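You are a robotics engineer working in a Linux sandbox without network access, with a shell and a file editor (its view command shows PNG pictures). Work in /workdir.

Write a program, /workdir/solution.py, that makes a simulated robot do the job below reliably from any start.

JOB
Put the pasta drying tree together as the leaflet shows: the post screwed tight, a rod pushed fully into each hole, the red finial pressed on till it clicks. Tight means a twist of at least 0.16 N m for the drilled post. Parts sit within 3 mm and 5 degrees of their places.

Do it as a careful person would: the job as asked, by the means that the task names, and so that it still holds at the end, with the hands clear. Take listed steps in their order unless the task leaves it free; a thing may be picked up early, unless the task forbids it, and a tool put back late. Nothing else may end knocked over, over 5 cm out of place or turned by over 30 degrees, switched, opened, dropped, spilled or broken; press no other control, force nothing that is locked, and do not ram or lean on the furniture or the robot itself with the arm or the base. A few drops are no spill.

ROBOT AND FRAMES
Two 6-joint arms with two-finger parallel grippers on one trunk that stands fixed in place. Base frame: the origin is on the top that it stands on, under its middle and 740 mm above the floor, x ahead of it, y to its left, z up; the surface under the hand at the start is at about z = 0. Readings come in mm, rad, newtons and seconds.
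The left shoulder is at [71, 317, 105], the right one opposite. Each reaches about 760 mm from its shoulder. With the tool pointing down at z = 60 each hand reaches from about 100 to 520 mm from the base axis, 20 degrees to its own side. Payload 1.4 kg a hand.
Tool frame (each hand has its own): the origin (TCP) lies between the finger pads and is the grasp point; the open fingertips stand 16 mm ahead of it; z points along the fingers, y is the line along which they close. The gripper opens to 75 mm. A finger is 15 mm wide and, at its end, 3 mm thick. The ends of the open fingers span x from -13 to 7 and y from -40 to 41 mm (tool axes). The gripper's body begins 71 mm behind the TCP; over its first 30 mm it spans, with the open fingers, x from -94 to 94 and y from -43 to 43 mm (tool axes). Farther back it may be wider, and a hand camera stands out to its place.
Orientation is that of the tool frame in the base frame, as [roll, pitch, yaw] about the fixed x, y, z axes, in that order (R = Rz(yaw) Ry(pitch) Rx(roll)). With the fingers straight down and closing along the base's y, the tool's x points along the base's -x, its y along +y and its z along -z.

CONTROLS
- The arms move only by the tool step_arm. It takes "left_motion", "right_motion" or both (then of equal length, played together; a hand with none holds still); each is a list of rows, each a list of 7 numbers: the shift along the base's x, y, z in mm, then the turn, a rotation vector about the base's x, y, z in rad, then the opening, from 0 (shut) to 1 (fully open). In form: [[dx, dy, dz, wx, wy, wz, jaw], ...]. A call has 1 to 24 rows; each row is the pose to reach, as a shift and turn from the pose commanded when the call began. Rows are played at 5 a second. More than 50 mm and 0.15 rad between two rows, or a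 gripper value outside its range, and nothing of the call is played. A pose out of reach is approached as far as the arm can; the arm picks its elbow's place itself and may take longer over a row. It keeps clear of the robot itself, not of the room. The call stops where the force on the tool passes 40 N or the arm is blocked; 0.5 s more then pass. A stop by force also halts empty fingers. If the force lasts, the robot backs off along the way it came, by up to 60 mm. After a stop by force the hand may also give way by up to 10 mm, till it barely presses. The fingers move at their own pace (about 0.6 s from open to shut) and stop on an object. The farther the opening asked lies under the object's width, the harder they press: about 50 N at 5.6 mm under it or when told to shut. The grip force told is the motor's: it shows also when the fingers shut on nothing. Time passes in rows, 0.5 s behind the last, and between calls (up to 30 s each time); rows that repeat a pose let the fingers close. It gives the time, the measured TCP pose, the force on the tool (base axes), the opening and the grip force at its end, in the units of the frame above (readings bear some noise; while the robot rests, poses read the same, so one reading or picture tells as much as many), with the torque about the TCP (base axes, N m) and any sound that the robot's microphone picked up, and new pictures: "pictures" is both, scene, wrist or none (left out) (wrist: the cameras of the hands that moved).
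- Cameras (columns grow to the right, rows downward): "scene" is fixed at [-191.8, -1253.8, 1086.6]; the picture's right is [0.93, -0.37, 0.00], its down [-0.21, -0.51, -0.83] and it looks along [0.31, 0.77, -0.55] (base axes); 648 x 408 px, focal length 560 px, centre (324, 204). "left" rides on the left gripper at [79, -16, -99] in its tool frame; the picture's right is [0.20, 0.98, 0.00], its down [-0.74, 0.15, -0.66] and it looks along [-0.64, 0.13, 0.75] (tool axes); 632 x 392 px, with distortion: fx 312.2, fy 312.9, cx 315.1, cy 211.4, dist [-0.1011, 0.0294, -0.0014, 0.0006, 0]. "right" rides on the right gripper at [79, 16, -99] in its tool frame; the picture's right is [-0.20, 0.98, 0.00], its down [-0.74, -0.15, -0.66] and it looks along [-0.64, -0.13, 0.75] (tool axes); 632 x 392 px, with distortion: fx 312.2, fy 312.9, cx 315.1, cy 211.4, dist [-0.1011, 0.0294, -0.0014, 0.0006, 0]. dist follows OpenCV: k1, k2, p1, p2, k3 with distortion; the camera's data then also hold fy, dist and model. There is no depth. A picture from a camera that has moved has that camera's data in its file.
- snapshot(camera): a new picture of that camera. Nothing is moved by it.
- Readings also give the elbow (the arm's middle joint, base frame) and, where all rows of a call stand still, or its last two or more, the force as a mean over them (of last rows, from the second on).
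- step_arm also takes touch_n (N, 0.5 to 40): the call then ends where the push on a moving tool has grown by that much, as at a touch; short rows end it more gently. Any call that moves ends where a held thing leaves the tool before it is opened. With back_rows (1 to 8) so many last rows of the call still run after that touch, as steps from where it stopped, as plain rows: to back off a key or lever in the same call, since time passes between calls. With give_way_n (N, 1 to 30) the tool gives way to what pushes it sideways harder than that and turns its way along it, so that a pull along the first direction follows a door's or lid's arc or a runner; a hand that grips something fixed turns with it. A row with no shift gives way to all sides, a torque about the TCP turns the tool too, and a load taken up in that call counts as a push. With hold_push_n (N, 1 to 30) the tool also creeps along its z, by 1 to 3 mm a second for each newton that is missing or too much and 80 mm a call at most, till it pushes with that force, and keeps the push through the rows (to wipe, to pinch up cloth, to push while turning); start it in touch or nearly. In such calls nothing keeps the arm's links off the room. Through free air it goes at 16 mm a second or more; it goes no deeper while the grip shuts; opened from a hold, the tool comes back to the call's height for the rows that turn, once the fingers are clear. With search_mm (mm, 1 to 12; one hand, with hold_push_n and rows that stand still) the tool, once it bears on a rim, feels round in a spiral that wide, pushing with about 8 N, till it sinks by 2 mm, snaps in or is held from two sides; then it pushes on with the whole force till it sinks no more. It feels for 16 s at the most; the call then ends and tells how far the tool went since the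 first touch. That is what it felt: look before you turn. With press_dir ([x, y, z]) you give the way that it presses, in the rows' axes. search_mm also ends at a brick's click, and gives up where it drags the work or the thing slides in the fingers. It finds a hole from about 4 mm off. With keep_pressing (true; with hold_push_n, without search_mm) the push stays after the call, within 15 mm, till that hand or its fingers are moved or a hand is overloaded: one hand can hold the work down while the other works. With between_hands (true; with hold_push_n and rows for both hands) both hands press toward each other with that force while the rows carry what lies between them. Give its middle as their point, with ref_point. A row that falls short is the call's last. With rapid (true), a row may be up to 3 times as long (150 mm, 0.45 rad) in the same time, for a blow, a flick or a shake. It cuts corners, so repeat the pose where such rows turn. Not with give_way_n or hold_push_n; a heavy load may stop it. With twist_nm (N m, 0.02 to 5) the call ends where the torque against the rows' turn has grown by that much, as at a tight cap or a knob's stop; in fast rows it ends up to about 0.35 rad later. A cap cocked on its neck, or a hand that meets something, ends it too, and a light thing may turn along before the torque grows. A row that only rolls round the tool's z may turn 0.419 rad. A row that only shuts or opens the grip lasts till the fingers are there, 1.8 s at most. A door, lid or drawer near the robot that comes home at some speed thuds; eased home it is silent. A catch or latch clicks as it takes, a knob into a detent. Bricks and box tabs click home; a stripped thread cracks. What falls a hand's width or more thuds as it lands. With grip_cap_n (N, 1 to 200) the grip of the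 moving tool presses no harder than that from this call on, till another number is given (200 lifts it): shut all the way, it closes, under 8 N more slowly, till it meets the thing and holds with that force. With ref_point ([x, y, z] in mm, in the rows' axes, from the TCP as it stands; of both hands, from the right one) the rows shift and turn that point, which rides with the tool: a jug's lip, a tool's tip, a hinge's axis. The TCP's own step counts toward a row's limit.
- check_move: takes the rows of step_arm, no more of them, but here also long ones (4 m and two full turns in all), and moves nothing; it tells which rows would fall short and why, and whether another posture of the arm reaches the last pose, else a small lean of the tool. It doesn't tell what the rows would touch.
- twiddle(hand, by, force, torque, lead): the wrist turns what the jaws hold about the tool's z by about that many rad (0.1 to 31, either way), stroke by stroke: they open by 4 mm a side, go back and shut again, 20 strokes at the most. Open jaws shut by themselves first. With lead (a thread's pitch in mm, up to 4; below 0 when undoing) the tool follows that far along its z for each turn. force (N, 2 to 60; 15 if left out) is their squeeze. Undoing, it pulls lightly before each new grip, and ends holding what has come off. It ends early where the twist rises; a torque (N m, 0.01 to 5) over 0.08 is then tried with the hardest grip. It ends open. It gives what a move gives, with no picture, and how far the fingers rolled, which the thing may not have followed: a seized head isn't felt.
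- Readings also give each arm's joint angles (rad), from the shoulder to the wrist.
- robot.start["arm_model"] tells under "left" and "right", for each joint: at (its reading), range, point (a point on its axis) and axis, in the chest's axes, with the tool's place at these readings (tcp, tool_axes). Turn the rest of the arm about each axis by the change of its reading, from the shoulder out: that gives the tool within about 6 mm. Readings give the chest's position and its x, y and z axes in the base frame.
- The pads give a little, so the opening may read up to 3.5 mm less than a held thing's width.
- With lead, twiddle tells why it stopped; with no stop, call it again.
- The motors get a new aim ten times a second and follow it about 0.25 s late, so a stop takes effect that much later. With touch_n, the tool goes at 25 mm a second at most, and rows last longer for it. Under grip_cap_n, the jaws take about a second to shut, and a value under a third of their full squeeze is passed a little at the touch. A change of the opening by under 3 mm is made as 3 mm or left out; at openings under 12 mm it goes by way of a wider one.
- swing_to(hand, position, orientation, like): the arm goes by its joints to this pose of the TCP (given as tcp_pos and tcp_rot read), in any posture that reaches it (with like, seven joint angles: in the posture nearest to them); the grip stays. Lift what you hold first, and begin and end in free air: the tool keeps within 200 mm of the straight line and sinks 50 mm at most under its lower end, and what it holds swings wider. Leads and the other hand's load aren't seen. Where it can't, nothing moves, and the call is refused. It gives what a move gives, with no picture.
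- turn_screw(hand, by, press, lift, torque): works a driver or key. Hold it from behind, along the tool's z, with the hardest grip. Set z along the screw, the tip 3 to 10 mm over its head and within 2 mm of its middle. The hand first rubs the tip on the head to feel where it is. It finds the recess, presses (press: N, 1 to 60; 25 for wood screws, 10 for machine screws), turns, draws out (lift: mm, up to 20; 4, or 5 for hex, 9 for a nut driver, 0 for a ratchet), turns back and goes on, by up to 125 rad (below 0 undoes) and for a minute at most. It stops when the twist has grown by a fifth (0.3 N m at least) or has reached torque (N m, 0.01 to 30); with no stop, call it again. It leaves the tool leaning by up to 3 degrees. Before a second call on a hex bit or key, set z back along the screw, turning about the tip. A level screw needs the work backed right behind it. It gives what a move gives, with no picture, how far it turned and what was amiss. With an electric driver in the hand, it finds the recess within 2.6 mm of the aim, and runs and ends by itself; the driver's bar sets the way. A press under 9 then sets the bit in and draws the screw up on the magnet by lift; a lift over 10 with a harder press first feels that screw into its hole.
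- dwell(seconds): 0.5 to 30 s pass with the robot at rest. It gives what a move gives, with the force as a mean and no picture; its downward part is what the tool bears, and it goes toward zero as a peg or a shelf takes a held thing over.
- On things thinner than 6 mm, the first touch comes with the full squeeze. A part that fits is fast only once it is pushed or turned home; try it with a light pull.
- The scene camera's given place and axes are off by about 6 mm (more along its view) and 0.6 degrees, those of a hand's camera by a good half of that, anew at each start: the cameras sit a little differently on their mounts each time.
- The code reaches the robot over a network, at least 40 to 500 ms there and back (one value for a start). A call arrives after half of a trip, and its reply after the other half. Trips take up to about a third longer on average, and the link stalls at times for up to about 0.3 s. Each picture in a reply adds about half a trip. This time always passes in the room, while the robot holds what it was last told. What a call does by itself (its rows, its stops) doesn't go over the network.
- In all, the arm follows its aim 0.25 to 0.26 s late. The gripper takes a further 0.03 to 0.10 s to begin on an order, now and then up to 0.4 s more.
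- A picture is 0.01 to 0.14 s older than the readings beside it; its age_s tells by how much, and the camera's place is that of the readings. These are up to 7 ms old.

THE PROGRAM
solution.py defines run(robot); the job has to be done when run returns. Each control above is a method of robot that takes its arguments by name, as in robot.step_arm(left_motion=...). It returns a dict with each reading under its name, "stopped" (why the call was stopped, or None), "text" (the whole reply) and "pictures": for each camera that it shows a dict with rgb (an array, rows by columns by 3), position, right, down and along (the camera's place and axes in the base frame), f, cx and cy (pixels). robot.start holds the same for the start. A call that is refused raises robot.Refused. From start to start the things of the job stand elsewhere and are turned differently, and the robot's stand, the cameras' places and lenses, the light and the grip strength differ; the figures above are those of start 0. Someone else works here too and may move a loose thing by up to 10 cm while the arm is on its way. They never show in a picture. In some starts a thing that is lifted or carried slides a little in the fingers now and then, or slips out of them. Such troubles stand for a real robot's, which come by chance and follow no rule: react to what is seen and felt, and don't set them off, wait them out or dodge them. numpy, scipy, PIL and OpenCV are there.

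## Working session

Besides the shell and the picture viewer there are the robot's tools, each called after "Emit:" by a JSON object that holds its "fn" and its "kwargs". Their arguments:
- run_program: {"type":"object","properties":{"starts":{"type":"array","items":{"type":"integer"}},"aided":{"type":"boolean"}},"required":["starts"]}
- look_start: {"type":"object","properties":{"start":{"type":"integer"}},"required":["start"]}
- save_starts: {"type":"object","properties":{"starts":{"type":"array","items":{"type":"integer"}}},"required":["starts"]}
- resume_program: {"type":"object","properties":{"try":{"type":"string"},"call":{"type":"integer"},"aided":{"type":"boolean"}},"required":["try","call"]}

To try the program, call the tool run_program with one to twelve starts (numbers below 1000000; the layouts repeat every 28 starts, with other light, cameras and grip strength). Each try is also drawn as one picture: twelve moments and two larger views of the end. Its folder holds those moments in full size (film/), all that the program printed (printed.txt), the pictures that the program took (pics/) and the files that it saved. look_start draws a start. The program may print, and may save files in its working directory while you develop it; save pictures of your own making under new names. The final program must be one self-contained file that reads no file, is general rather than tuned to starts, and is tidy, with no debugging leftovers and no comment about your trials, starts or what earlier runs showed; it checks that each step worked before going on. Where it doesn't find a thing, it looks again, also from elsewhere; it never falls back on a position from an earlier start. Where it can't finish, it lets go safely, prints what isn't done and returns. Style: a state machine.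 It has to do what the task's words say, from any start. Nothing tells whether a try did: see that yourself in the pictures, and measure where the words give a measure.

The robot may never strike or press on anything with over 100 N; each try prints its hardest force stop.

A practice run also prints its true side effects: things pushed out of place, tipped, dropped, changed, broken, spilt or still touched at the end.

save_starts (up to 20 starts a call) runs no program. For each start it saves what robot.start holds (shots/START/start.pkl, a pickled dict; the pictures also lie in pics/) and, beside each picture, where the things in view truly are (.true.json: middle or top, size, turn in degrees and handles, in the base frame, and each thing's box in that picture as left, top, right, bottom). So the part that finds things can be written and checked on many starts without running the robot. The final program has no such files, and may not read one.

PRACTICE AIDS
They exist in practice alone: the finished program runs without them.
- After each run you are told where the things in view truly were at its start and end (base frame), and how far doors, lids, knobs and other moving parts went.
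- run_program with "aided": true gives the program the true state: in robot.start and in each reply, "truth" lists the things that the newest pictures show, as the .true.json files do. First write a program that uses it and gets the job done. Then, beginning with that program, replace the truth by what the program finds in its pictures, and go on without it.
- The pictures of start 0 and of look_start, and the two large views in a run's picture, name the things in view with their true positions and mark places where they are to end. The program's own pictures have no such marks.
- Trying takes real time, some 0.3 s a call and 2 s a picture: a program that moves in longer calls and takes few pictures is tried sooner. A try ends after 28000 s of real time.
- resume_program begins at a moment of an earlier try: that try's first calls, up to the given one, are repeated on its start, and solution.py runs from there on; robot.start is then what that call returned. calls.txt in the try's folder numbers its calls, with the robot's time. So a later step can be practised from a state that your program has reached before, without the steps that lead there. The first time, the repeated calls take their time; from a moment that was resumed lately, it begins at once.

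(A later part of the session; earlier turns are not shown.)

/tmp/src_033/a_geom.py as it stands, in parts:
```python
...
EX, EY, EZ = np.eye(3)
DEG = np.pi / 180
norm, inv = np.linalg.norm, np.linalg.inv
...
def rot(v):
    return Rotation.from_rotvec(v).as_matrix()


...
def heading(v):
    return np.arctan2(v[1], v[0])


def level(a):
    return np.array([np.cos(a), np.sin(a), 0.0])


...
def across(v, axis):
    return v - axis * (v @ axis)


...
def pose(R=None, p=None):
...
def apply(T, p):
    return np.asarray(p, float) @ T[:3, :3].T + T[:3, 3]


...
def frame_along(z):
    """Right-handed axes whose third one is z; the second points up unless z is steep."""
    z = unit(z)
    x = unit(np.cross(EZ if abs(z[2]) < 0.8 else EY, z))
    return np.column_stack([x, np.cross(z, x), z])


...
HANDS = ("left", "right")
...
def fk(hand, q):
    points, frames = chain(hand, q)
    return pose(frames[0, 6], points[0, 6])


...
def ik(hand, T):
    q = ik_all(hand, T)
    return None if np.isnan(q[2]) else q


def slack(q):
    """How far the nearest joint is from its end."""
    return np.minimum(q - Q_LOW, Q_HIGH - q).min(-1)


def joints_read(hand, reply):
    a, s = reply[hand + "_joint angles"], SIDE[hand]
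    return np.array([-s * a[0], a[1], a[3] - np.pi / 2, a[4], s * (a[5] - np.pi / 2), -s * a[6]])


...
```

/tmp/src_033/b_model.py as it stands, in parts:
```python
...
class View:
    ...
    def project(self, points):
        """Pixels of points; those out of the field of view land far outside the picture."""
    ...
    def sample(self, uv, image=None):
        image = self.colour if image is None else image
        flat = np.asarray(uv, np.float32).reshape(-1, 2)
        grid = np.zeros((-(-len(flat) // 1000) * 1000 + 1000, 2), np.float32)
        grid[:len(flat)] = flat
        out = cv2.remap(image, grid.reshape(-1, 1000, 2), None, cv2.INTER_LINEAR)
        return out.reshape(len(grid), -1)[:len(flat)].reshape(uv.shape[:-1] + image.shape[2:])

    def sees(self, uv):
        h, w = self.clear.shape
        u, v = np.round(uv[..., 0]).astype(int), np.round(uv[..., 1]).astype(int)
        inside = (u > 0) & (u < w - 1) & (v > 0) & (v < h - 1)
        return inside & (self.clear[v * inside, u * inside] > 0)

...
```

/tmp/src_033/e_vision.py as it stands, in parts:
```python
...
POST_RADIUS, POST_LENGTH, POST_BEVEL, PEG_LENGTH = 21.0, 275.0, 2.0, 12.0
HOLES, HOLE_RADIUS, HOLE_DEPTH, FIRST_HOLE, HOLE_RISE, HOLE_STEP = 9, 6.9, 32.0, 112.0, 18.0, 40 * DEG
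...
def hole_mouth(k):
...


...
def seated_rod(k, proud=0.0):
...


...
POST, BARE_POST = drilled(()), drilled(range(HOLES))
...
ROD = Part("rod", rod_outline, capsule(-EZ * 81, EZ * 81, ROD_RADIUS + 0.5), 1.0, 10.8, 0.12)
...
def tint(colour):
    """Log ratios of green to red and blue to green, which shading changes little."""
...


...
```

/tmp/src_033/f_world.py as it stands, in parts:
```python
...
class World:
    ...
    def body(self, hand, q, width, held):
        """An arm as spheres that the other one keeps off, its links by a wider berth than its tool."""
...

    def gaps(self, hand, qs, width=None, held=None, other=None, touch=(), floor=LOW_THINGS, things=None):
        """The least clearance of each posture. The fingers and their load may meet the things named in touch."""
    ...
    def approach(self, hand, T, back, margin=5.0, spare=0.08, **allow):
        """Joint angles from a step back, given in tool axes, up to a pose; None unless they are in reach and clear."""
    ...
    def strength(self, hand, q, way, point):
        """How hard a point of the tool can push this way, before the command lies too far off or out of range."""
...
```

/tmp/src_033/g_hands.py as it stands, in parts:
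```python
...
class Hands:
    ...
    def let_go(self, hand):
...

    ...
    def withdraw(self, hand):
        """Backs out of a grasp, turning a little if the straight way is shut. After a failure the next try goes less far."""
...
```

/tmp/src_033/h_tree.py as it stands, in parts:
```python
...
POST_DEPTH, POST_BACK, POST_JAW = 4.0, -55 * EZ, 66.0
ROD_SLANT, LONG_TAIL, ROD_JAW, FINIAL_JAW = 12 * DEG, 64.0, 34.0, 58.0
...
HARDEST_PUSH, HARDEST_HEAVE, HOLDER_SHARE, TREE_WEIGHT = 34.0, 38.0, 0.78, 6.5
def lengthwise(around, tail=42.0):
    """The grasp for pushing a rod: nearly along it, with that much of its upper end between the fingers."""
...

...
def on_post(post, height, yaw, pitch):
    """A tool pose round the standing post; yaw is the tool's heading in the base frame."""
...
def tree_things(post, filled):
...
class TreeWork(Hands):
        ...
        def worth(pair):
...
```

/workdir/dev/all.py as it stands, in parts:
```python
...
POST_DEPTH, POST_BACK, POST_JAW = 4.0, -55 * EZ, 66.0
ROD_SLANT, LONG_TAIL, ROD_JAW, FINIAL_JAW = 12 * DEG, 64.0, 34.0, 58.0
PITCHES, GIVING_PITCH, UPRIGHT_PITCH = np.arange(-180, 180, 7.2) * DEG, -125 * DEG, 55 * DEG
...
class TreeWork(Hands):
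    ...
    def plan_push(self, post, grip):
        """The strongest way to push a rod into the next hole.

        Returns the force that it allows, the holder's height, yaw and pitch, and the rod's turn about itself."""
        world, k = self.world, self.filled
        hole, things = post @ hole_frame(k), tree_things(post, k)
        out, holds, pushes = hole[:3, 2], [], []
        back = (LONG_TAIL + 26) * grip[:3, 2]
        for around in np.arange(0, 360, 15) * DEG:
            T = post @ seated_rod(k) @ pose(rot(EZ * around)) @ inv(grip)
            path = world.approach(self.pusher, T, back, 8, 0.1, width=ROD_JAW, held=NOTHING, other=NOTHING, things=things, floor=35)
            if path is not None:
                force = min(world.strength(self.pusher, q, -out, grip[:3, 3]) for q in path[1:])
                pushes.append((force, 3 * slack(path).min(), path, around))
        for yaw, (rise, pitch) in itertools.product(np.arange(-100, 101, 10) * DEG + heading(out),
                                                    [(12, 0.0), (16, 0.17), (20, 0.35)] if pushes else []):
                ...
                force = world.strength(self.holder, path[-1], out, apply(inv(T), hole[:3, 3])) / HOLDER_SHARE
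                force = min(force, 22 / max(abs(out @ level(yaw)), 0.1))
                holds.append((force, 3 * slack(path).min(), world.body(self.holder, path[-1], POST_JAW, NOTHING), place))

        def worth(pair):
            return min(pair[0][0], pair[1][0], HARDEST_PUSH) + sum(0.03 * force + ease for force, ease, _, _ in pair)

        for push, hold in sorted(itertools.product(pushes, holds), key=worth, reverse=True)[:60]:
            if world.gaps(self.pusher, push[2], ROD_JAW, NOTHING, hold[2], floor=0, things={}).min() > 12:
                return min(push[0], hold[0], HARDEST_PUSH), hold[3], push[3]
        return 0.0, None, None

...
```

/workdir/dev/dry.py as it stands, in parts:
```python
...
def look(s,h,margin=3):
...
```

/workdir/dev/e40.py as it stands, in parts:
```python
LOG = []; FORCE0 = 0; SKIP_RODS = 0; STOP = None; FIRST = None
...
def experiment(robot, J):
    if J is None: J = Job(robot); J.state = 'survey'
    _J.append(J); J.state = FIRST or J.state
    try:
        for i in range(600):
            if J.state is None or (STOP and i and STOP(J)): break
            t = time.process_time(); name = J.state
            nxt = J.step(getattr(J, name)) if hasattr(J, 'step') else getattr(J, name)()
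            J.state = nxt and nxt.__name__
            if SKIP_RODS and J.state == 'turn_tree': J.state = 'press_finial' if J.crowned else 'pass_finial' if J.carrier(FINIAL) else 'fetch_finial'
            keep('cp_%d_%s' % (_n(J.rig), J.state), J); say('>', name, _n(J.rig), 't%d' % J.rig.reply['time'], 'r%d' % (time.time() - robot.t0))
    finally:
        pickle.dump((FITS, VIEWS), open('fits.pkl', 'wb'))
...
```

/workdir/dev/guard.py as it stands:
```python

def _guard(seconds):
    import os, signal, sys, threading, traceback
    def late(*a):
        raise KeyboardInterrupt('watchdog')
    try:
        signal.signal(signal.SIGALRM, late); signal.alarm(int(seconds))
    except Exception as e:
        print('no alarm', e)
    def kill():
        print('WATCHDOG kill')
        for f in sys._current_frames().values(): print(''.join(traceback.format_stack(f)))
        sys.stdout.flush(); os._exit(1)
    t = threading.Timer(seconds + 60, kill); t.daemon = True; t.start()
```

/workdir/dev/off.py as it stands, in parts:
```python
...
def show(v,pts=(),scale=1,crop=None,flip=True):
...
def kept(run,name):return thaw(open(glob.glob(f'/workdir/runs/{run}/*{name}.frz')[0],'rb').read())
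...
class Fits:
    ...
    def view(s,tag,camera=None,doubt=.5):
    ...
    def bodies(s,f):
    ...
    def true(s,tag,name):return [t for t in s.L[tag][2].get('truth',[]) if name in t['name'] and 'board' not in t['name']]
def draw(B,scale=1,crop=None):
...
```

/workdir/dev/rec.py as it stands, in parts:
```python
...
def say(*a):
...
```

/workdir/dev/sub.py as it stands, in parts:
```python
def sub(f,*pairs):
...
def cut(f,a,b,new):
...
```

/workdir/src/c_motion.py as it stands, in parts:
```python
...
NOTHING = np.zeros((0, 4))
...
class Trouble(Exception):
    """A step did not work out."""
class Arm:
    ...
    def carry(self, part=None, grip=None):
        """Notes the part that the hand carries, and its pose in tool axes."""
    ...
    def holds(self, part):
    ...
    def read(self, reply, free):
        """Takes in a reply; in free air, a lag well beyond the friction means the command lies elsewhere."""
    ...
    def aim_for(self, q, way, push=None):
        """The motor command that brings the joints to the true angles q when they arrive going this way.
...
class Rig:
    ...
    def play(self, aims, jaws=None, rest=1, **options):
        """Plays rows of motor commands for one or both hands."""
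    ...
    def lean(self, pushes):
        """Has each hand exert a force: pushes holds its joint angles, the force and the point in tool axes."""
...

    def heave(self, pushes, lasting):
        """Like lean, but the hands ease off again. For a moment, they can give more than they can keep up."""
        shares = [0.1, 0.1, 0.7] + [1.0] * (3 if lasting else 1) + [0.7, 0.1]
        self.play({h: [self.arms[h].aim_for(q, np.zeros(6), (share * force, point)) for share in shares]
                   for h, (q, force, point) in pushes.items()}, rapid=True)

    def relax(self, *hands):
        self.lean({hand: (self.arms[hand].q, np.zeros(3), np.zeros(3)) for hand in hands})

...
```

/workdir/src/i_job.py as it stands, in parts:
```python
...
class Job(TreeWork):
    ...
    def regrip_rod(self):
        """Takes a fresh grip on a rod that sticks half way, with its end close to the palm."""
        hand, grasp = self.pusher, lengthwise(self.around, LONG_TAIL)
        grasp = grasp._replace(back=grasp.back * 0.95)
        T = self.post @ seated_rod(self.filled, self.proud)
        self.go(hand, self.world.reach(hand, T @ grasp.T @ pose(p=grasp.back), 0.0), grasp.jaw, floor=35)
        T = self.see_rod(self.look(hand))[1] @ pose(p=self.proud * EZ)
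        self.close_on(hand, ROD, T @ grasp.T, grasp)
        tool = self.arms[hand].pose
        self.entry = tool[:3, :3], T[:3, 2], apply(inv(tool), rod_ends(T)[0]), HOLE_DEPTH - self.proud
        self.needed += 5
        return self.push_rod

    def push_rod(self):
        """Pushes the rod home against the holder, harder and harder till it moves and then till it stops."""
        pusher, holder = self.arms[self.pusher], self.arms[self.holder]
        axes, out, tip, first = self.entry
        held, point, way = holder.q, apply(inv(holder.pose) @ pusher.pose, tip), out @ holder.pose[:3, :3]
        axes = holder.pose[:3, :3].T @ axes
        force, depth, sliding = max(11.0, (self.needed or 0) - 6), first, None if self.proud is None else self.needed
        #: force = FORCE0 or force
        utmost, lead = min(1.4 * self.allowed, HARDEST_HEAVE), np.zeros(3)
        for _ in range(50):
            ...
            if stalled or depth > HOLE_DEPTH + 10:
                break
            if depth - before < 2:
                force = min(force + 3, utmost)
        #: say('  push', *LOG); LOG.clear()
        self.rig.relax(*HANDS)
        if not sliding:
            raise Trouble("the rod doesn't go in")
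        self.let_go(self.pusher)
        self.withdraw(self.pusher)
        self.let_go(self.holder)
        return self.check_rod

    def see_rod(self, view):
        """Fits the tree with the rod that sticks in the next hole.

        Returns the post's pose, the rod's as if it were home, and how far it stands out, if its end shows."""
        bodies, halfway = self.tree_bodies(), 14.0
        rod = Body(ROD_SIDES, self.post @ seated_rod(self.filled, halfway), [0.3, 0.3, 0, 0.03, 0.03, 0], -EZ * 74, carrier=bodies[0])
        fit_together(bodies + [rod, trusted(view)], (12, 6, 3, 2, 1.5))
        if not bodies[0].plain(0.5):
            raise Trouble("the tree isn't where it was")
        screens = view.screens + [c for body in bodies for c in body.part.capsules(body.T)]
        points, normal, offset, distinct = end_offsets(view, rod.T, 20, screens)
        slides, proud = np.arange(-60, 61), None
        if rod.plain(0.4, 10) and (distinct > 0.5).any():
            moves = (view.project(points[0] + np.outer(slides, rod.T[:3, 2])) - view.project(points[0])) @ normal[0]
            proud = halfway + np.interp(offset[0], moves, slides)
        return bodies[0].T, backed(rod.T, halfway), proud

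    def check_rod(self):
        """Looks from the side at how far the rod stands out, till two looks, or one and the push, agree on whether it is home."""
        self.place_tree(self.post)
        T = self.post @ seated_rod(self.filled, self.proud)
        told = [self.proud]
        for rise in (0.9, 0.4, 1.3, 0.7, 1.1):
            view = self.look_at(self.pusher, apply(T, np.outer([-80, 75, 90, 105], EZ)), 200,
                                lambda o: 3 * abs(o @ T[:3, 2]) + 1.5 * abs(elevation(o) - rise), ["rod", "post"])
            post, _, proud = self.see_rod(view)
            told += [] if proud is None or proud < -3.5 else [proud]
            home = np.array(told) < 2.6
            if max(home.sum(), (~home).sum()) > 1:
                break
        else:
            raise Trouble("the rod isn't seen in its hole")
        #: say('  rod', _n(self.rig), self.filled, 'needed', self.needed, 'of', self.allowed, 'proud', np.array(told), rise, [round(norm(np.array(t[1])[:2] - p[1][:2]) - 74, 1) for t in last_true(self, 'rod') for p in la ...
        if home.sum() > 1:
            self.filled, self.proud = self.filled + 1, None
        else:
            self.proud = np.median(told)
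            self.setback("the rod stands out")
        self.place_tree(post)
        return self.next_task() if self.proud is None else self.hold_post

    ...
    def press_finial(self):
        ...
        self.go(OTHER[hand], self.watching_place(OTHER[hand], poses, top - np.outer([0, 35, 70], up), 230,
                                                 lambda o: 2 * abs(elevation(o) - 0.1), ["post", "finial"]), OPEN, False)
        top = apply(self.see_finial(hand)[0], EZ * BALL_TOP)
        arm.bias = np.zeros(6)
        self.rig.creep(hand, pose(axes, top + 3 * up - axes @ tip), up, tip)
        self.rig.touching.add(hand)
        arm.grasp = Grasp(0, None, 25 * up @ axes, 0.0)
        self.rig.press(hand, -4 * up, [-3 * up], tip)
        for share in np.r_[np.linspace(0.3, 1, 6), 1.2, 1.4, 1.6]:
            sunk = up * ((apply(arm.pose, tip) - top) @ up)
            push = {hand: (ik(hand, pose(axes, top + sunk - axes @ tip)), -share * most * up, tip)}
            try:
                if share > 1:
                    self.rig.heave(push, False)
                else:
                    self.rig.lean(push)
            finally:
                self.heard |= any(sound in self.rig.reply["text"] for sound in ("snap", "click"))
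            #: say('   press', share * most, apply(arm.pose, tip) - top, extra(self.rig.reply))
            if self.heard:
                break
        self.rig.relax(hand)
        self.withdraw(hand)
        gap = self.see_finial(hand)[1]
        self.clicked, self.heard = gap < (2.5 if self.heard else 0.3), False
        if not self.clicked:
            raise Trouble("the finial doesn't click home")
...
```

Emit:
{"fn": "resume_program", "kwargs": {"try": "033_start12", "call": 320, "aided": true}}

```text
start 12: the program ran to its end; ended at 704 s after 16 calls; force stops 0; side effects: pt post is still touched; pt arm is still touched; picture: runs/035_start12/film.png
truly, at the start (base frame, mm): pasta tree foot middle [250.0, 204.0, 20.0], turned 43.0 degrees; beech rod middle [313.0, 433.0, 24.0], turned 24.0 degrees; beech rod middle [295.0, 474.0, 24.0], turned 24.0 degrees; beech rod middle [276.0, 515.0, 24.0], turned 24.0 degrees; beech rod middle [257.0, 556.0, 24.0], turned 24.0 degrees; beech rod middle [239.0, 597.0, 24.0], turned 24.0 degrees; beech rod middle [254.0, -86.0, 24.0], turned -2.0 degrees; beech rod middle [252.0, -131.0, 24.0], turned -2.0 degrees; beech rod middle [250.0, -176.0, 24.0], turned -2.0 degrees; beech rod middle [249.0, -221.0, 24.0], turned -2.0 degrees; drilled post middle [299.0, -21.0, 35.0], turned -92.0 degrees; red finial middle [285.0, 665.0, 26.0], turned -153.0 degrees; yellow t-shirt middle [498.0, 199.0, 32.0], its own corners (two of the hem, then the upper outer ends) [[419.0, 195.0, 1.0], [491.0, 203.0, 1.0], [547.0, 101.0, 1.0], [443.0, 276.0, 1.0]], the middle of its top edge [582.0, 177.0, 5.0], 21% lying open; right rod board middle [292.0, -117.0, 18.0], turned -92.0 degrees; pasta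 tree leaflet middle [575.0, -134.0, 133.0], turned -90.0 degrees; left rod board middle [309.0, 540.0, 12.0], turned -66.0 degrees
truly, at the end (base frame, mm): pasta tree foot middle [324.0, 169.0, 20.0], turned 22.0 degrees; beech rod middle [273.0, 115.0, 137.0], turned 47.0 degrees; beech rod middle [319.0, 94.0, 155.0], turned 86.0 degrees; beech rod middle [276.0, 513.0, 24.0], turned 25.0 degrees; beech rod middle [258.0, 554.0, 24.0], turned 25.0 degrees; beech rod middle [239.0, 595.0, 24.0], turned 25.0 degrees; beech rod middle [254.0, -86.0, 24.0], turned -2.0 degrees; beech rod middle [252.0, -131.0, 24.0], turned -2.0 degrees; beech rod middle [250.0, -176.0, 24.0], turned -2.0 degrees; beech rod middle [249.0, -221.0, 24.0], turned -2.0 degrees; drilled post middle [324.0, 169.0, 168.0], turned -42.0 degrees; red finial middle [286.0, 664.0, 26.0], turned -153.0 degrees; yellow t-shirt middle [498.0, 199.0, 32.0], its own corners (two of the hem, then the upper outer ends) [[420.0, 194.0, 2.0], [491.0, 203.0, 1.0], [547.0, 101.0, 1.0], [443.0, 276.0, 1.0]], the middle of its top edge [582.0, 177.0, 5.0], 20% lying open; right rod board middle [292.0, -117.0, 18.0], turned -92.0 degrees; pasta tree leaflet middle [575.0, -134.0, 133.0], turned -90.0 degrees; left rod board middle [309.0, 538.0, 12.0], turned -65.0 degrees
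```

```bash
cd /workdir && ./o
```

```text
== runs/035_start12
twist 5 0.12 depth 4.1 [-0.3 -0] H [0.4 0 -0.3] ((28.1) 155 -2 13)
twist 8 0.12 depth 4.21 [-0.4 0.2] H [0.6 0.2 -0.2] ((28.1) 154 -2 13)
twist 11 0.12 depth 4.61 [-1.2 0.2] H [0.9 0.5 -0.5] ((28.1) 155 -2 13)
twist 14 0.12 depth 6.01 [-2.2 -0.2] H [0.7 0.2 -0.5] ((26.1) 155 -2 13)
twist 17 0.12 depth 11.33 [-2.7 -0.5] H [0.6 0.5 0.1] ((20.2) 155 -2 12)
twist 17 0.12 depth 16.06 [-2.7 -0.5] H [0.6 0.7 0.5] ((16.1) 155 -2 12)
twist 20 0.12 depth 23.21 [-3.3 -0.4] H [0.6 0.8 0.5] ((8.2) 155 -2 12)
twist 20 0.12 depth 30.64 [-3.3 0] H [0.4 0.8 0.8] ((1.2) 155 -2 12)


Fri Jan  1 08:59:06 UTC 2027
```

```bash
cd /workdir && python3 build.py dev/e40.py runs/033_start12/cp_320_push_rod.frz 400 "PLAN=[('twist',f,.22) for f in (8,11,14,14,17,17,17,17,20,20,23,23,26)]"
```

```text
(no output)
```

Emit:
{"fn": "resume_program", "kwargs": {"try": "033_start12", "call": 320, "aided": true}}

```text
start 12: the program ran to its end; ended at 697 s after 12 calls; force stops 0; side effects: pt post is still touched; pt arm is still touched; picture: runs/036_start12/film.png
truly, at the start (base frame, mm): pasta tree foot middle [250.0, 204.0, 20.0], turned 43.0 degrees; beech rod middle [313.0, 433.0, 24.0], turned 24.0 degrees; beech rod middle [295.0, 474.0, 24.0], turned 24.0 degrees; beech rod middle [276.0, 515.0, 24.0], turned 24.0 degrees; beech rod middle [257.0, 556.0, 24.0], turned 24.0 degrees; beech rod middle [239.0, 597.0, 24.0], turned 24.0 degrees; beech rod middle [254.0, -86.0, 24.0], turned -2.0 degrees; beech rod middle [252.0, -131.0, 24.0], turned -2.0 degrees; beech rod middle [250.0, -176.0, 24.0], turned -2.0 degrees; beech rod middle [249.0, -221.0, 24.0], turned -2.0 degrees; drilled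 post middle [299.0, -21.0, 35.0], turned -92.0 degrees; red finial middle [285.0, 665.0, 26.0], turned -153.0 degrees; yellow t-shirt middle [498.0, 199.0, 32.0], its own corners (two of the hem, then the upper outer ends) [[419.0, 195.0, 1.0], [491.0, 203.0, 1.0], [547.0, 101.0, 1.0], [443.0, 276.0, 1.0]], the middle of its top edge [582.0, 177.0, 5.0], 21% lying open; right rod board middle [292.0, -117.0, 18.0], turned -92.0 degrees; pasta tree leaflet middle [575.0, -134.0, 133.0], turned -90.0 degrees; left rod board middle [309.0, 540.0, 12.0], turned -66.0 degrees
truly, at the end (base frame, mm): pasta tree foot middle [324.0, 169.0, 20.0], turned 22.0 degrees; beech rod middle [273.0, 114.0, 137.0], turned 47.0 degrees; beech rod middle [318.0, 93.0, 155.0], turned 86.0 degrees; beech rod middle [276.0, 513.0, 24.0], turned 25.0 degrees; beech rod middle [258.0, 554.0, 24.0], turned 25.0 degrees; beech rod middle [239.0, 595.0, 24.0], turned 25.0 degrees; beech rod middle [254.0, -86.0, 24.0], turned -2.0 degrees; beech rod middle [252.0, -131.0, 24.0], turned -2.0 degrees; beech rod middle [250.0, -176.0, 24.0], turned -2.0 degrees; beech rod middle [249.0, -221.0, 24.0], turned -2.0 degrees; drilled post middle [324.0, 169.0, 168.0], turned -42.0 degrees; red finial middle [286.0, 664.0, 26.0], turned -153.0 degrees; yellow t-shirt middle [498.0, 199.0, 32.0], its own corners (two of the hem, then the upper outer ends) [[420.0, 194.0, 1.0], [491.0, 203.0, 1.0], [547.0, 101.0, 1.0], [443.0, 276.0, 1.0]], the middle of its top edge [582.0, 177.0, 5.0], 20% lying open; right rod board middle [292.0, -117.0, 18.0], turned -92.0 degrees; pasta tree leaflet middle [575.0, -134.0, 133.0], turned -90.0 degrees; left rod board middle [309.0, 538.0, 12.0], turned -65.0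 degrees
```

```bash
cd /workdir && ./o
```

```text
== runs/036_start12
twist 8 0.22 depth 4.6 [-1.8 0] H [0.5 0.3 -0.5] ((27.1) 155 -2 12)
twist 11 0.22 depth 5.65 [-2.9 -0.2] H [0.9 0.3 -0.4] ((26.1) 155 -2 12)
twist 14 0.22 depth 10.54 [-2.9 -0.5] H [0.7 0.5 -0.3] ((21.2) 155 -2 11)
twist 14 0.22 depth 16.61 [-3.3 -0.4] H [0.5 0.3 -0] ((16.2) 155 -2 11)
twist 17 0.22 depth 24.37 [-3.8 -0.1] H [0.2 0.7 1.3] ((8.2) 155 -2 11)
twist 17 0.22 depth 30.48 [-3.4 -0.4] H [0.2 0.7 1.4] ((2.2) 155 -2 11)


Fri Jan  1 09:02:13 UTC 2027
```

```bash
cd /workdir && cat > dev/t42.py <<'EOF'
exec(open('/workdir/dev/off.py').read())
S=Fits('033_start12');print([os.path.basename(f) for f in glob.glob('runs/033_start12/cp_3[6-9]*')])
for n in list(range(375,419))+list(range(530,544)):
    if S.L[n][0]!='snapshot':continue
    p=S.true(n,'post');r=[t for t in S.true(n,'rod') if abs(t['centre'][2]-172)<9]
    if p and r:
        p,r=p[0],r[0];o=level((p['yaw']+90+80)*DEG);o=o*np.sign((np.array(r['centre'])-p['centre'])@o);a=level(r['yaw']*DEG);a*=np.sign(a@o)
        tip=np.array(r['centre'])-85*a-np.r_[p['centre'][:2],172]
        print(n,(tip@frame_along(o))-[0,0,21],p['centre'],p['yaw'],r['yaw'],'q',np.round(joints_read('right',S.L[n][2]),2).tolist() if 'right_joint angles' in S.L[n][2] else '')
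EOF
python3 dev/t42.py
```

```text
['cp_375_start_rod.frz', 'cp_371_pass_rod.frz', 'cp_362_pass_rod.frz', 'cp_371_hold_post.frz']
377 [-1.6 -1.  27.1] [327.0, 171.0, 168.0] -80.0 87.0 q 
381 [-2.   3.   7.1] [328.0, 172.0, 168.0] -80.0 88.0 q 
385 [-3.5  2.   7. ] [330.0, 176.0, 168.0] -79.0 88.0 q 
387 [-3.5  2.   6.9] [335.0, 184.0, 168.0] -76.0 87.0 q 
389 [-2.5  1.   7. ] [335.0, 185.0, 168.0] -76.0 87.0 q 
391 [-3.5  1.   6.9] [336.0, 185.0, 168.0] -76.0 87.0 q 
394 [-4.6  3.  30. ] [335.0, 184.0, 168.0] -76.0 86.0 q 
398 [-1.5  2.   7. ] [335.0, 183.0, 168.0] -77.0 90.0 q 
402 [-3.   1.   6.9] [335.0, 184.0, 168.0] -76.0 90.0 q 
406 [-3.3 -4.   3.9] [335.0, 183.0, 168.0] -77.0 90.0 q 
410 [-4.   1.   7.8] [335.0, 184.0, 168.0] -76.0 90.0 q 
414 [-3.   2.   6.9] [335.0, 184.0, 168.0] -76.0 90.0 q 
418 [-4.4  2.   6.7] [337.0, 187.0, 168.0] -75.0 90.0 q 
533 [1.9 1.  5. ] [319.0, 173.0, 168.0] -81.0 89.0 q 
537 [0.4 3.  6. ] [320.0, 173.0, 168.0] -81.0 88.0 q 
541 [0.4 0.  3. ] [320.0, 173.0, 168.0] -81.0 88.0 q 
543 [ 0.3  0.  -3. ] [320.0, 173.0, 168.0] -81.0 88.0 q 
```

```bash
cd /workdir && grep "plan" runs/033_start12/out.txt | head -6; cat > dev/t43.py <<'EOF'
exec(open('/workdir/dev/off.py').read())
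S=Fits('033_start12');I=[]
for n in (377,389,533):
    f=[f for f in S.F if f['n']==n][-1];B=S.bodies(f)
    for b,T in zip(B,f['T']):b.T=T
    I+=draw(B,3,(apply(B[0].T,hole_mouth(2)),420))
J=kept('033_start12','_375_start_rod');print((inv(J.post)@J.arms[J.holder].pose),hole_mouth(2))
f=[f for f in S.F if f['n']==377][-1];print(inv(f['T'][0])@J.arms[J.holder].pose)
S=Fits('033_start16');K=[]
for f in S.F:
    if f['who']=='see_rod' and f['n'] in(823,825,847,901,752):
        B=S.bodies(f)
        for b,T in zip(B,f['T']):b.T=T
        print(f['n'],f['q'][0],f['q'][-2]);K+=[cv2.resize(draw(B[:1]+B[-2:])[0],(420,260))]
cv2.imwrite('/tmp/a.png',np.vstack([np.hstack(I),np.hstack(K[:3])]))
EOF
python3 dev/t43.py; grep -n "^def pale\|^def stained\|^def red\|^def vote" -A9 src/e_vision.py | head -60
```

```text
  plan 28.72 [132.   -0.9   0.3] 6.02 hole -94.05
  plan 29.63 [146.   -0.7   0.2] 0.0 hole -91.22
  plan 30.69 [160.   -0.7   0. ] 0.0 hole -88.25
  plan 31.14 [160.   -0.7   0. ] 0.0 hole -90.81
  plan 31.08 [160.   -0.7   0. ] 0.0 hole -90.6
  plan 28.72 [186.   -1.    0.3] 0.0 hole -95.85
[[ -0.   -0.7  -0.7   1.9]
 [  0.   -0.7   0.7  -1.2]
 [ -1.    0.    0.  160.5]
 [  0.    0.    0.    1. ]] [  3.6  20.7 148. ]
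[[ -0.   -0.7  -0.7   0.2]
 [  0.   -0.7   0.7   0.6]
 [ -1.    0.    0.  158. ]
 [  0.    0.    0.    1. ]]
752 (np.float64(0.9711538461538461), 101) (np.float64(0.8666666666666667), 26)
823 (np.float64(0.9764705882352941), 83) (np.float64(0.4838709677419355), 15)
825 (np.float64(0.875), 35) (np.float64(0.45161290322580644), 14)
847 (np.float64(0.9791666666666666), 94) (np.float64(0.625), 20)
901 (np.float64(0.9402985074626866), 63) (np.float64(0.53125), 17)
349:def stained(colour):
350-    """How much a colour looks like the orange wood of the foot and the post."""
351-    t = tint(colour)
352-    return ramp(t[..., 0], -0.33, -0.45) * ramp(t[..., 1] - 0.15 * t[..., 0], 0.0, -0.08)
353-
354-
355:def red(colour):
356-    t = tint(colour)
357-    return ramp(t[..., 0], -0.45, -0.7) * ramp(t[..., 1] - 0.7 * t[..., 0], 0.14, 0.26)
358-
359-
360:def vote(views, points, measure, least=1.0):
361-    """The mean of a measure of colour over the views that see each point."""
362-    total, count = np.zeros(points.shape[:-1]), np.zeros(points.shape[:-1])
363-    for view in views:
364-        uv = view.project(points)
365-        seen = view.sees(uv)
366-        total += seen * measure(view.sample(uv))
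367-        count += seen
368-    return total / np.maximum(count, least)
369-
--
468:def paleness(colour):
469-    light = np.log(colour + 15)
470-    return light[..., 1] + 0.3 * (light[..., 0] - light[..., 2])
471-
472-
473-def rod_streaks(view):
474-    """Pale streaks of a rod's size in one view, as pairs of ends at a middling height."""
475-    step, height = 2.5, 18.0
476-    reach = min(400.0, 2.2 * (view.eye[2] - height))
477-    grid = table_grid(step, height, view.eye[:2], (reach, reach))
```

View /tmp/a.png

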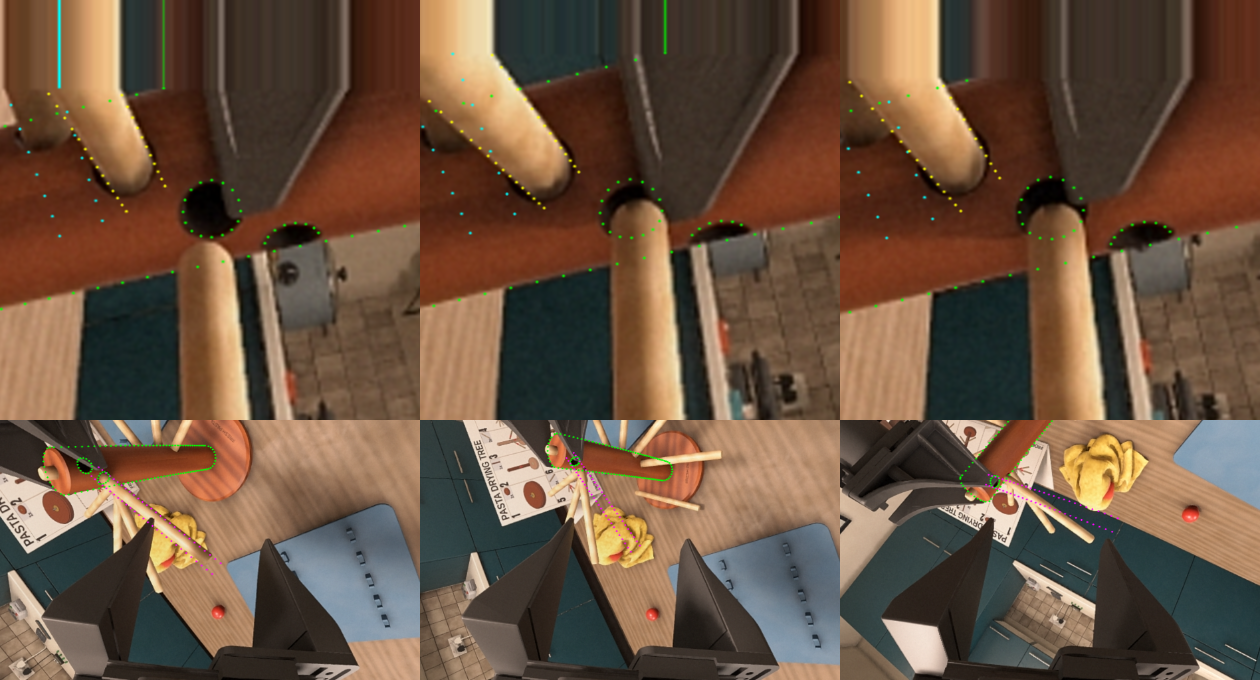

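```bash
cd /workdir && grep -n "^def tint\|^def ramp" -A5 src/*.py | cut -d- -f3- | head -14; cat > dev/t44.py <<'EOF'
exec(open('/workdir/dev/off.py').read())
np.set_printoptions(precision=2)
for run in('033_start12','033_start19','033_start16'):
  S=Fits(run);o=[]
  for f in S.F:
    if f['who']=='see_rod':
        B=S.bodies(f);v=B[-1].views[0];uv=v.project(apply(f['T'][-2],np.outer(np.arange(-50,61,5),EZ)));uv=uv[v.sees(uv)];c=v.sample(uv);t=tint(c)
        if len(uv):o.append('%d %.2f/%d t%s s%.2f'%(f['n'],*f['q'][-2],np.median(t,0),np.percentile(norm(t-np.median(t,0),axis=1),75)))
  print(' | '.join(o[-14:]).replace('0.','.'))
I=[]
for n in (791,797,799,801):
    f=[f for f in S.F if f['n']<=n][-1];B=S.bodies(f)
    for b,T in zip(B,f['T']):b.T=T
    I+=draw(B[-1:],3,(apply(B[0].T,hole_mouth(8)),300))
cv2.imwrite('/tmp/a.png',np.hstack(I))
EOF
python3 dev/t44.py
```

```text
src/e_vision.py:149:def tint(colour):
    """Log ratios of green to red and blue to green, which shading changes little."""
    return np.diff(np.log(colour + 8), axis=-1)


def common_shift(score, steps, normal, span):

src/e_vision.py:345:def ramp(x, a, b):
    return np.clip((x - a) / (b - a), 0, 1)


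def stained(colour):
    """How much a colour looks like the orange wood of the foot and the post."""
561 1.00/31 t[-.33 -.43] s.04 | 640 .91/29 t[-.17 -.31] s.13 | 642 .97/31 t[-.31 -.42] s.03 | 648 1.00/32 t[-.33 -.43] s.06 | 667 1.00/32 t[-.3 -.4] s.03 | 669 .75/24 t[-.36 -.47] s.04 | 721 .78/25 t[-.2  -.32] s.10 | 778 .81/26 t[-.17 -.3 ] s.07 | 833 .91/29 t[-.33 -.45] s.04 | 886 1.00/32 t[-.31 -.42] s.03 | 888 1.00/30 t[-.31 -.42] s.04 | 900 1.00/30 t[-.3 -.4] s.04 | 902 .91/29 t[-.32 -.43] s.03 | 965 1.00/32 t[-.08 -.23] s.06
381 .97/30 t[-.18 -.3 ] s.05 | 443 .91/29 t[-.22 -.33] s.05 | 522 1.00/32 t[-.26 -.39] s.04 | 577 1.00/32 t[-.27 -.39] s.03 | 579 .97/31 t[-.27 -.4 ] s.04 | 585 .97/31 t[-.27 -.38] s.09 | 602 .97/31 t[-.26 -.38] s.03 | 604 1.00/32 t[-.27 -.39] s.03 | 660 .28/8 t[.38 .04] s.04 | 662 .38/12 t[.37 .04] s.03 | 674 .84/27 t[-.18 -.3 ] s.07 | 748 1.00/31 t[-.25 -.37] s.04 | 814 1.00/32 t[-.16 -.28] s.05 | 882 .88/28 t[-.12 -.27] s.06
847 .62/20 t[-.26 -.39] s.24 | 853 .69/22 t[-.08 -.09] s.02 | 869 .41/13 t[-.22 -.36] s.29 | 871 .38/12 t[-.05 -.15] s.38 | 873 .59/19 t[-.23 -.62] s.28 | 875 .67/20 t[-.14 -.25] s.37 | 877 .61/19 t[-.25 -.34] s.22 | 885 .59/19 t[-.27 -.29] s.47 | 887 .32/10 t[-.22 -.3 ] s.26 | 889 .50/16 t[-.64 -.52] s.23 | 891 .53/17 t[-.23 -.4 ] s.29 | 893 .34/11 t[-.55 -.47] s.19 | 901 .53/17 t[-.26 -.4 ] s.22 | 907 .71/22 t[-.08 -.08] s.02
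```

View /tmp/a.png

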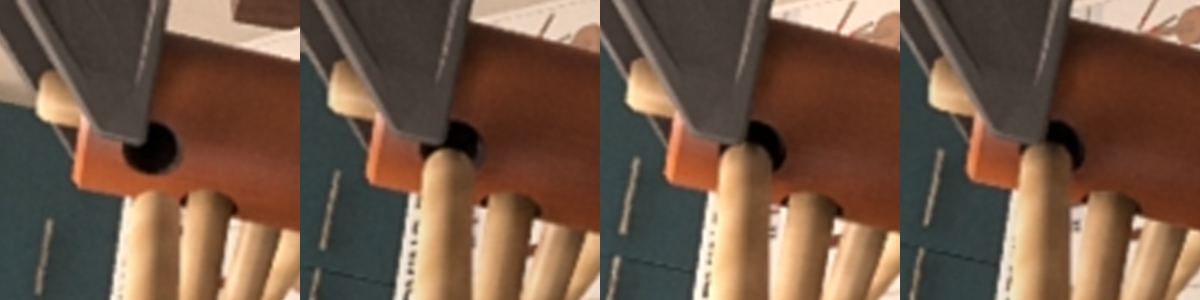

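```bash
cd /workdir && cat > /tmp/e4.py <<'EOF'
exec(open('dev/sub.py').read())
cut('c', "    def heave(self, pushes, lasting):", "    def relax(", '''    def jiggle(self, series):
        """Plays pushes like those of lean in quick succession. For a moment, an arm can give more than it can keep up."""
        self.play({h: [self.arms[h].aim_for(pushes[h][0], np.zeros(6), pushes[h][1:]) for pushes in series] for h in series[0]},
                  rest=2, rapid=True)

''')
cut('i', '''        """Pushes the rod home against the holder''', "        self.let_go(self.pusher)\n        self.withdraw(self.pusher)", '''        """Twists the rod to and fro and pushes it against the holder, harder and harder till it moves and then till it stops."""
        pusher, holder = self.arms[self.pusher], self.arms[self.holder]
        axes, out, tip, first = self.entry
        held, point = holder.q, apply(inv(holder.pose) @ pusher.pose, tip)
        axes, out = holder.pose[:3, :3].T @ axes, out @ holder.pose[:3, :3]
        force, depth, sliding = 8.0, first, None if self.proud is None else self.needed

        def pushes(push, twist=0.0):
            twisted, way = rot(out * twist) @ axes, holder.pose[:3, :3] @ out
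            q = ik(self.pusher, holder.pose @ pose(twisted, point - out * (depth - first) - twisted @ tip))
            if q is None:
                raise Trouble("the rod is out of reach")
            return {self.pusher: (q, -way * push, tip), self.holder: (held, way * push * HOLDER_SHARE, point)}

        for _ in range(30):
            self.rig.jiggle([pushes(force if row in (4, 8) else min(force, self.allowed), side * ROD_TWIST)
                             for row, side in enumerate((0, 0, 1, 1, -1, -1, 1, 1, -1, -1, 0))])
            tool = inv(holder.pose) @ pusher.pose
            astray = norm(across(tool[:3, 3] + axes @ tip - point, out))
            #: LOG.append('%.0f:%.0f' % (force, first + (point - apply(tool, tip)) @ out) + ('(%.0f)' % astray) * int(astray > 4))
            if astray > 15:
                break
            before, depth = depth, first + (point - apply(tool, tip)) @ out
            if sliding or depth > first + 7:
                sliding, self.proud, pusher.grasp = sliding or force, max(HOLE_DEPTH - depth, 0), lengthwise(0, LONG_TAIL)
                self.needed = sliding
                pusher.carry()
            utmost = min(1.4 * self.allowed, HARDEST_HEAVE) if sliding else self.allowed
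            stalled = depth - before < 0.5 and (force >= utmost or depth > HOLE_DEPTH - 4 and force >= sliding + 5)
            if stalled or depth > HOLE_DEPTH + 8:
                break
            if depth - before < 7:
                force = min(force + 3, utmost)
        #: say('  push', *LOG, 'H', (holder.pose - fk(self.holder, held))[:3, 3]); LOG.clear()
        if not sliding:
            self.rig.lean(pushes(3.0))
            raise Trouble("the rod doesn't go in")
        self.rig.relax(*HANDS)
''')
cut('i', "        for share in np.r_[np.linspace(0.3, 1, 6), 1.2", "            finally:", '''        for force in most * np.r_[np.linspace(0.3, 1, 6), 1.2, 1.4, 1.6]:
            q = ik(hand, pose(axes, top + up * ((apply(arm.pose, tip) - top) @ up) - axes @ tip))
            try:
                self.rig.jiggle([{hand: (q, -push * up, tip)} for push in (force, min(force, most))])
''')
sub('i', "say('   press', share * most,", "say('   press', force,")
sub('h', "ROD_SLANT, LONG_TAIL, ROD_JAW, FINIAL_JAW = 12 * DEG, 64.0, 34.0, 58.0", "ROD_SLANT, ROD_TWIST, LONG_TAIL, ROD_JAW, FINIAL_JAW = 12 * DEG, 0.2, 64.0, 34.0, 58.0")
cut('h', "        back = (LONG_TAIL + 26) * grip[:3, 2]", "        def worth(pair):", '''        allow = dict(held=NOTHING, other=NOTHING, things=things, floor=35)
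        for around in np.arange(0, 360, 15) * DEG:
            paths = [world.approach(self.pusher, post @ seated_rod(k) @ pose(rot(EZ * (around + twist))) @ inv(grip),
                                    back * grip[:3, 2], margin, spare, width=width, **allow)
                     for twist, back, margin, spare, width in [(0, LONG_TAIL + 26, 8, 0.1, ROD_JAW)] +
                     [(side * ROD_TWIST, HOLE_DEPTH, 4, 0.02, ROD.width) for side in (-1, 1)]]
            if all(path is not None for path in paths):
                force = min(world.strength(self.pusher, q, -out, grip[:3, 3]) for q in paths[0][1:])
                pushes.append((force, 3 * slack(paths[0]).min(), np.vstack(paths), around))
        allow.update(things=tree_things(post, k + 1), touch=["post"], floor=25)
        for yaw, (rise, pitch) in itertools.product(np.arange(-100, 101, 10) * DEG + heading(out),
                                                    [(18, 0.0), (20, 0.17), (23, 0.35)] if pushes else []):
            place = min(hole_mouth(k)[2] + rise, POST_LENGTH - 7), yaw, pitch
            T = on_post(post, *place)
            path = world.approach(self.holder, T, POST_BACK, 3, 0.1, width=POST_JAW, **allow)
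            room = 0 if path is None else world.gaps(self.holder, path[-1], POST.width, **allow)[0]
            if room > 1:
                force = world.strength(self.holder, path[-1], out, apply(inv(T), hole[:3, 3])) / HOLDER_SHARE
                force = min(force, 22 / max(abs(out @ level(yaw)), 0.1))
                holds.append((force, 3 * slack(path).min() + 1.5 * min(room, 4.5), world.body(self.holder, path[-1], POST_JAW, NOTHING), place))

''')
sub('h', "floor=0, things={}).min() > 12:", "floor=0, things={}).min() > 8:")
sub('e', '''def rod_streaks(view):''', '''def shows_rod(view, T):
    """Whether a view has the even, warm colour of beech along a rod's place."""
    uv = view.project(apply(T, np.outer(np.arange(-50, 61, 5), EZ)))
    tints = tint(view.sample(uv))[view.sees(uv)]
    if len(tints) < 6:
        return False
    middle = np.median(tints, 0)
    return middle[1] < -0.12 and np.percentile(norm(tints - middle, axis=1), 75) < 0.17


def rod_streaks(view):''')
sub('i', '''        Returns the post's pose, the rod's as if it were home, and how far it stands out, if its end shows."""''',
'''        Returns the post's pose, the rod's as if it were home, and how far it stands out; None for what doesn't show."""''',
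'''        screens = view.screens + [c for body in bodies''', '''        if not shows_rod(view, rod.T):
            return bodies[0].T, None, None
        screens = view.screens + [c for body in bodies''',
'''        T = self.see_rod(self.look(hand))[1] @ pose(p=self.proud * EZ)
''', '''        seated = self.see_rod(self.look(hand))[1]
        T = T if seated is None else seated @ pose(p=self.proud * EZ)
''',
'''        told = [self.proud]
''', '''        told, sightings = [self.proud], 0
''',
'''            post, _, proud = self.see_rod(view)
''', '''            post, seated, proud = self.see_rod(view)
            sightings += seated is not None
''',
"np.array(told) < 2.6", "np.array(told) < 3.2",
'''        else:
            raise Trouble("the rod isn't seen in its hole")''', '''        else:
            if not sightings:
                self.proud, self.last_seen = None, T[:3, 3]
            raise Trouble("the rod isn't seen in its hole")''')
EOF
python3 /tmp/e4.py && cat dev/dry.py | head -70 && ./dry 3 8 12 16 2>&1 | tail -8
```

```text
__name__='x';exec(open('/workdir/dev/mock.py').read())
import lay,traceback
class Dry(Mock):
    def __init__(s,start):s.start=s.last=start;s.i=s.n=0;s.cmd={};s.t=0;s.part=None
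    def step_arm(s,**a):
        r=Mock.step_arm(s,**a);s.t+=0.9+0.2*max(len(v) for v in a.values());r['stopped']=None;r['text']='click'
        for h in HANDS:
            if r[h+'_grip_width']==0:r[h+'_grip_width']=W.get(h,0)
        return r
W={}
def fit_together(bodies,reaches):
    for b in bodies:b.share,b.count=1,100
_co=Hands.close_on
def co(s,h,part,*a):W[h]=part.width;_co(s,h,part,*a)
Hands.close_on=co
def look(s,h,margin=3):
    s.robot.t+=.5;v=copy.copy(V0);v.place(s.arms[h].pose@s.arms[h].model.mount);return v
Rig.look=look;Rig.heave=Rig.lean=Rig.press=lambda *a:None
_aim=Arm.aim_for;Arm.aim_for=lambda s,q,way,push=None:q-s.model.error(q,way,s.load(q))+STICTION*way
def enter(s,h,measure,sunk):
    told=mouth,out,end=measure();s.rig.creep(h,shifted(mouth,4*out),out,end);s.slide(h,shifted(mouth,-(sunk[0]+2)*out));s.rig.touching.add(h);a=s.arms[h];a.grasp=Grasp(0,None,25*out@a.pose[:3,:3],a.width+25);return told
Hands.enter=enter
def push_rod(s):
    a=s.arms[s.pusher];s.slide(s.pusher,shifted(a.pose,-s.entry[1]*(28 if s.proud is None else s.proud)));again=s.proud is None and s.filled==i%9;s.proud=6*again;s.needed=17;a.grasp=lengthwise(0,LONG_TAIL);a.carry();A.append(int(s.allowed))
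    s.let_go(s.pusher);s.withdraw(s.pusher);s.let_go(s.holder);return s.check_rod
Job.push_rod=push_rod
Job.see_rod=lambda s,v:(s.post,s.post@seated_rod(s.filled),s.proud);Job.see_finial=lambda s,h:(s.post@CROWN,0)
grain_turn=lambda a,b:(1.0*(J.screwed>1400*DEG),1);foot_grain=lambda *a:0
find_foot=lambda v:Body(FOOT,pose(p=J.post[:3,3]),1);find_ball=lambda v:Body(BALL,FIN,1);with_collar=lambda v,c:Body(BALL,FIN,1)
with_holes=lambda v,T,*a:(1,T);vote=lambda *a:np.ones(3);rod_contrast=lambda v,p,w:(np.zeros(p.shape[:-1]),0)
Job.best_rods=lambda s,v:[pose(frame_along(EX),[330,-SIDE[s.holder]*200,24])]
def setback(s,why):
    print('   !',st.__name__,s.filled,why,[(f.name,f.lineno) for f in traceback.extract_tb(getattr(why,'__traceback__',None))][1:]) if why!='the rod stands out' else 0;s.setbacks[s.stage()]+=3
Job.setback=setback
for i in map(int,sys.argv[1:]):
    T=lay.things(i%28);g=lambda n:[t for t in T if n in t['name'] and 'board' not in t['name']];V0=View(lay.S[i%28]['pictures']['left'],np.eye(4))
    J=Job(Dry(lay.S[i%28]));J.rig.play({h:J.rig.rows(h,[HOME]) for h in HANDS});t0=time.time();A=[]
    J.foot=pose(p=np.r_[g('foot')[0]['centre'][:2],24]);p=g('post')[0];z=level((p['yaw']+90)*DEG);J.post=pose(frame_along(z)@rot(EZ*i),p['centre']-143.5*z)
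    J.rods=[pose(frame_along(level(t['yaw']*DEG)),t['centre']) for t in g('rod')]
    f=(g('finial') or [dict(centre=[480,300,26],yaw=0,tilt=0)])[0];FIN=pose(rot(EZ*(f['yaw']*DEG+i//28))@rot(EY*DEG*[f.get('tilt',0),101,180][i//28]),f['centre']);J.finial=FIN;print(FIN) if os.environ.get('V') else 0
    st=J.fetch_post;C=collections.Counter()
    try:
        for n in range(200):
            C[st.__name__]+=1;st=J.step(st)
            if i>=28 and st==J.fetch_rod:J.filled=9;J.place_tree(J.post@pose(rot(-EZ*8*HOLE_STEP)));J.rods=[];st=J.retighten
            if st is None:break
    except Exception:traceback.print_exc()
    print(i,'done' if C['finish'] else 'FAIL',A,'pass',C['pass_finial']-1,'back',C['grip_afresh'],'find',C['find_tree'],'sim',int(J.rig.robot.t),'cpu',int(time.time()-t0),flush=True)
1   File "/workdir/dev/dry.py", line 6, in step_arm
1     r=Mock.step_arm(s,**a);s.t+=0.9+0.2*max(len(v) for v in a.values());r['stopped']=None;r['text']='click'
1                                         ~~~^^^^^^^^^^^^^^^^^^^^^^^^^^^^
1   File "/workdir/dev/dry.py", line 6, in <genexpr>
1     r=Mock.step_arm(s,**a);s.t+=0.9+0.2*max(len(v) for v in a.values());r['stopped']=None;r['text']='click'
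1                                             ~~~^^^
1 TypeError: object of type 'bool' has no len()
1 16 FAIL [28, 28, 28, 28, 28, 28, 27, 27, 27, 28] pass 2 back 0 find 2 sim 1251 cpu 51
```

```bash
cd /workdir && sed -i 's/Rig.heave=Rig.lean/Rig.jiggle=Rig.lean/' dev/dry.py && (./dry 3 8 12 16 > /tmp/dry.txt 2>&1 &) ; python3 build.py dev/job.py runs/033_start12/cp_320_push_rod.frz 900 "STOP=lambda J:J.filled==3 or J.state=='recover'" V=2
```

```text
(no output)
```

Emit:
{"fn": "resume_program", "kwargs": {"try": "033_start12", "call": 320, "aided": true}}

```text
start 12: the program ran to its end; ended at 852 s after 69 calls; force stops 0; side effects: none; picture: runs/037_start12/film.png
truly, at the start (base frame, mm): pasta tree foot middle [250.0, 204.0, 20.0], turned 43.0 degrees; beech rod middle [313.0, 433.0, 24.0], turned 24.0 degrees; beech rod middle [295.0, 474.0, 24.0], turned 24.0 degrees; beech rod middle [276.0, 515.0, 24.0], turned 24.0 degrees; beech rod middle [257.0, 556.0, 24.0], turned 24.0 degrees; beech rod middle [239.0, 597.0, 24.0], turned 24.0 degrees; beech rod middle [254.0, -86.0, 24.0], turned -2.0 degrees; beech rod middle [252.0, -131.0, 24.0], turned -2.0 degrees; beech rod middle [250.0, -176.0, 24.0], turned -2.0 degrees; beech rod middle [249.0, -221.0, 24.0], turned -2.0 degrees; drilled post middle [299.0, -21.0, 35.0], turned -92.0 degrees; red finial middle [285.0, 665.0, 26.0], turned -153.0 degrees; yellow t-shirt middle [498.0, 199.0, 32.0], its own corners (two of the hem, then the upper outer ends) [[419.0, 195.0, 1.0], [491.0, 203.0, 1.0], [547.0, 101.0, 1.0], [443.0, 276.0, 1.0]], the middle of its top edge [582.0, 177.0, 5.0], 21% lying open; right rod board middle [292.0, -117.0, 18.0], turned -92.0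 degrees; pasta tree leaflet middle [575.0, -134.0, 133.0], turned -90.0 degrees; left rod board middle [309.0, 540.0, 12.0], turned -66.0 degrees
truly, at the end (base frame, mm): pasta tree foot middle [327.0, 173.0, 20.0], turned -17.0 degrees; beech rod middle [253.0, 162.0, 136.0], turned 8.0 degrees; beech rod middle [278.0, 117.0, 154.0], turned 49.0 degrees; beech rod middle [324.0, 99.0, 173.0], turned 88.0 degrees; beech rod middle [258.0, 554.0, 24.0], turned 25.0 degrees; beech rod middle [239.0, 595.0, 24.0], turned 25.0 degrees; beech rod middle [254.0, -86.0, 24.0], turned -2.0 degrees; beech rod middle [252.0, -131.0, 24.0], turned -2.0 degrees; beech rod middle [250.0, -176.0, 24.0], turned -2.0 degrees; beech rod middle [249.0, -221.0, 24.0], turned -2.0 degrees; drilled post middle [327.0, 173.0, 168.0], turned -81.0 degrees; red finial middle [286.0, 664.0, 26.0], turned -153.0 degrees; yellow t-shirt middle [498.0, 199.0, 32.0], its own corners (two of the hem, then the upper outer ends) [[422.0, 193.0, 1.0], [491.0, 203.0, 1.0], [547.0, 101.0, 1.0], [443.0, 276.0, 1.0]], the middle of its top edge [582.0, 177.0, 5.0], 21% lying open; right rod board middle [292.0, -117.0, 18.0], turned -92.0 degrees; pasta tree leaflet middle [575.0, -134.0, 133.0], turned -90.0 degrees; left rod board middle [309.0, 538.0, 12.0], turned -65.0 degrees
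```

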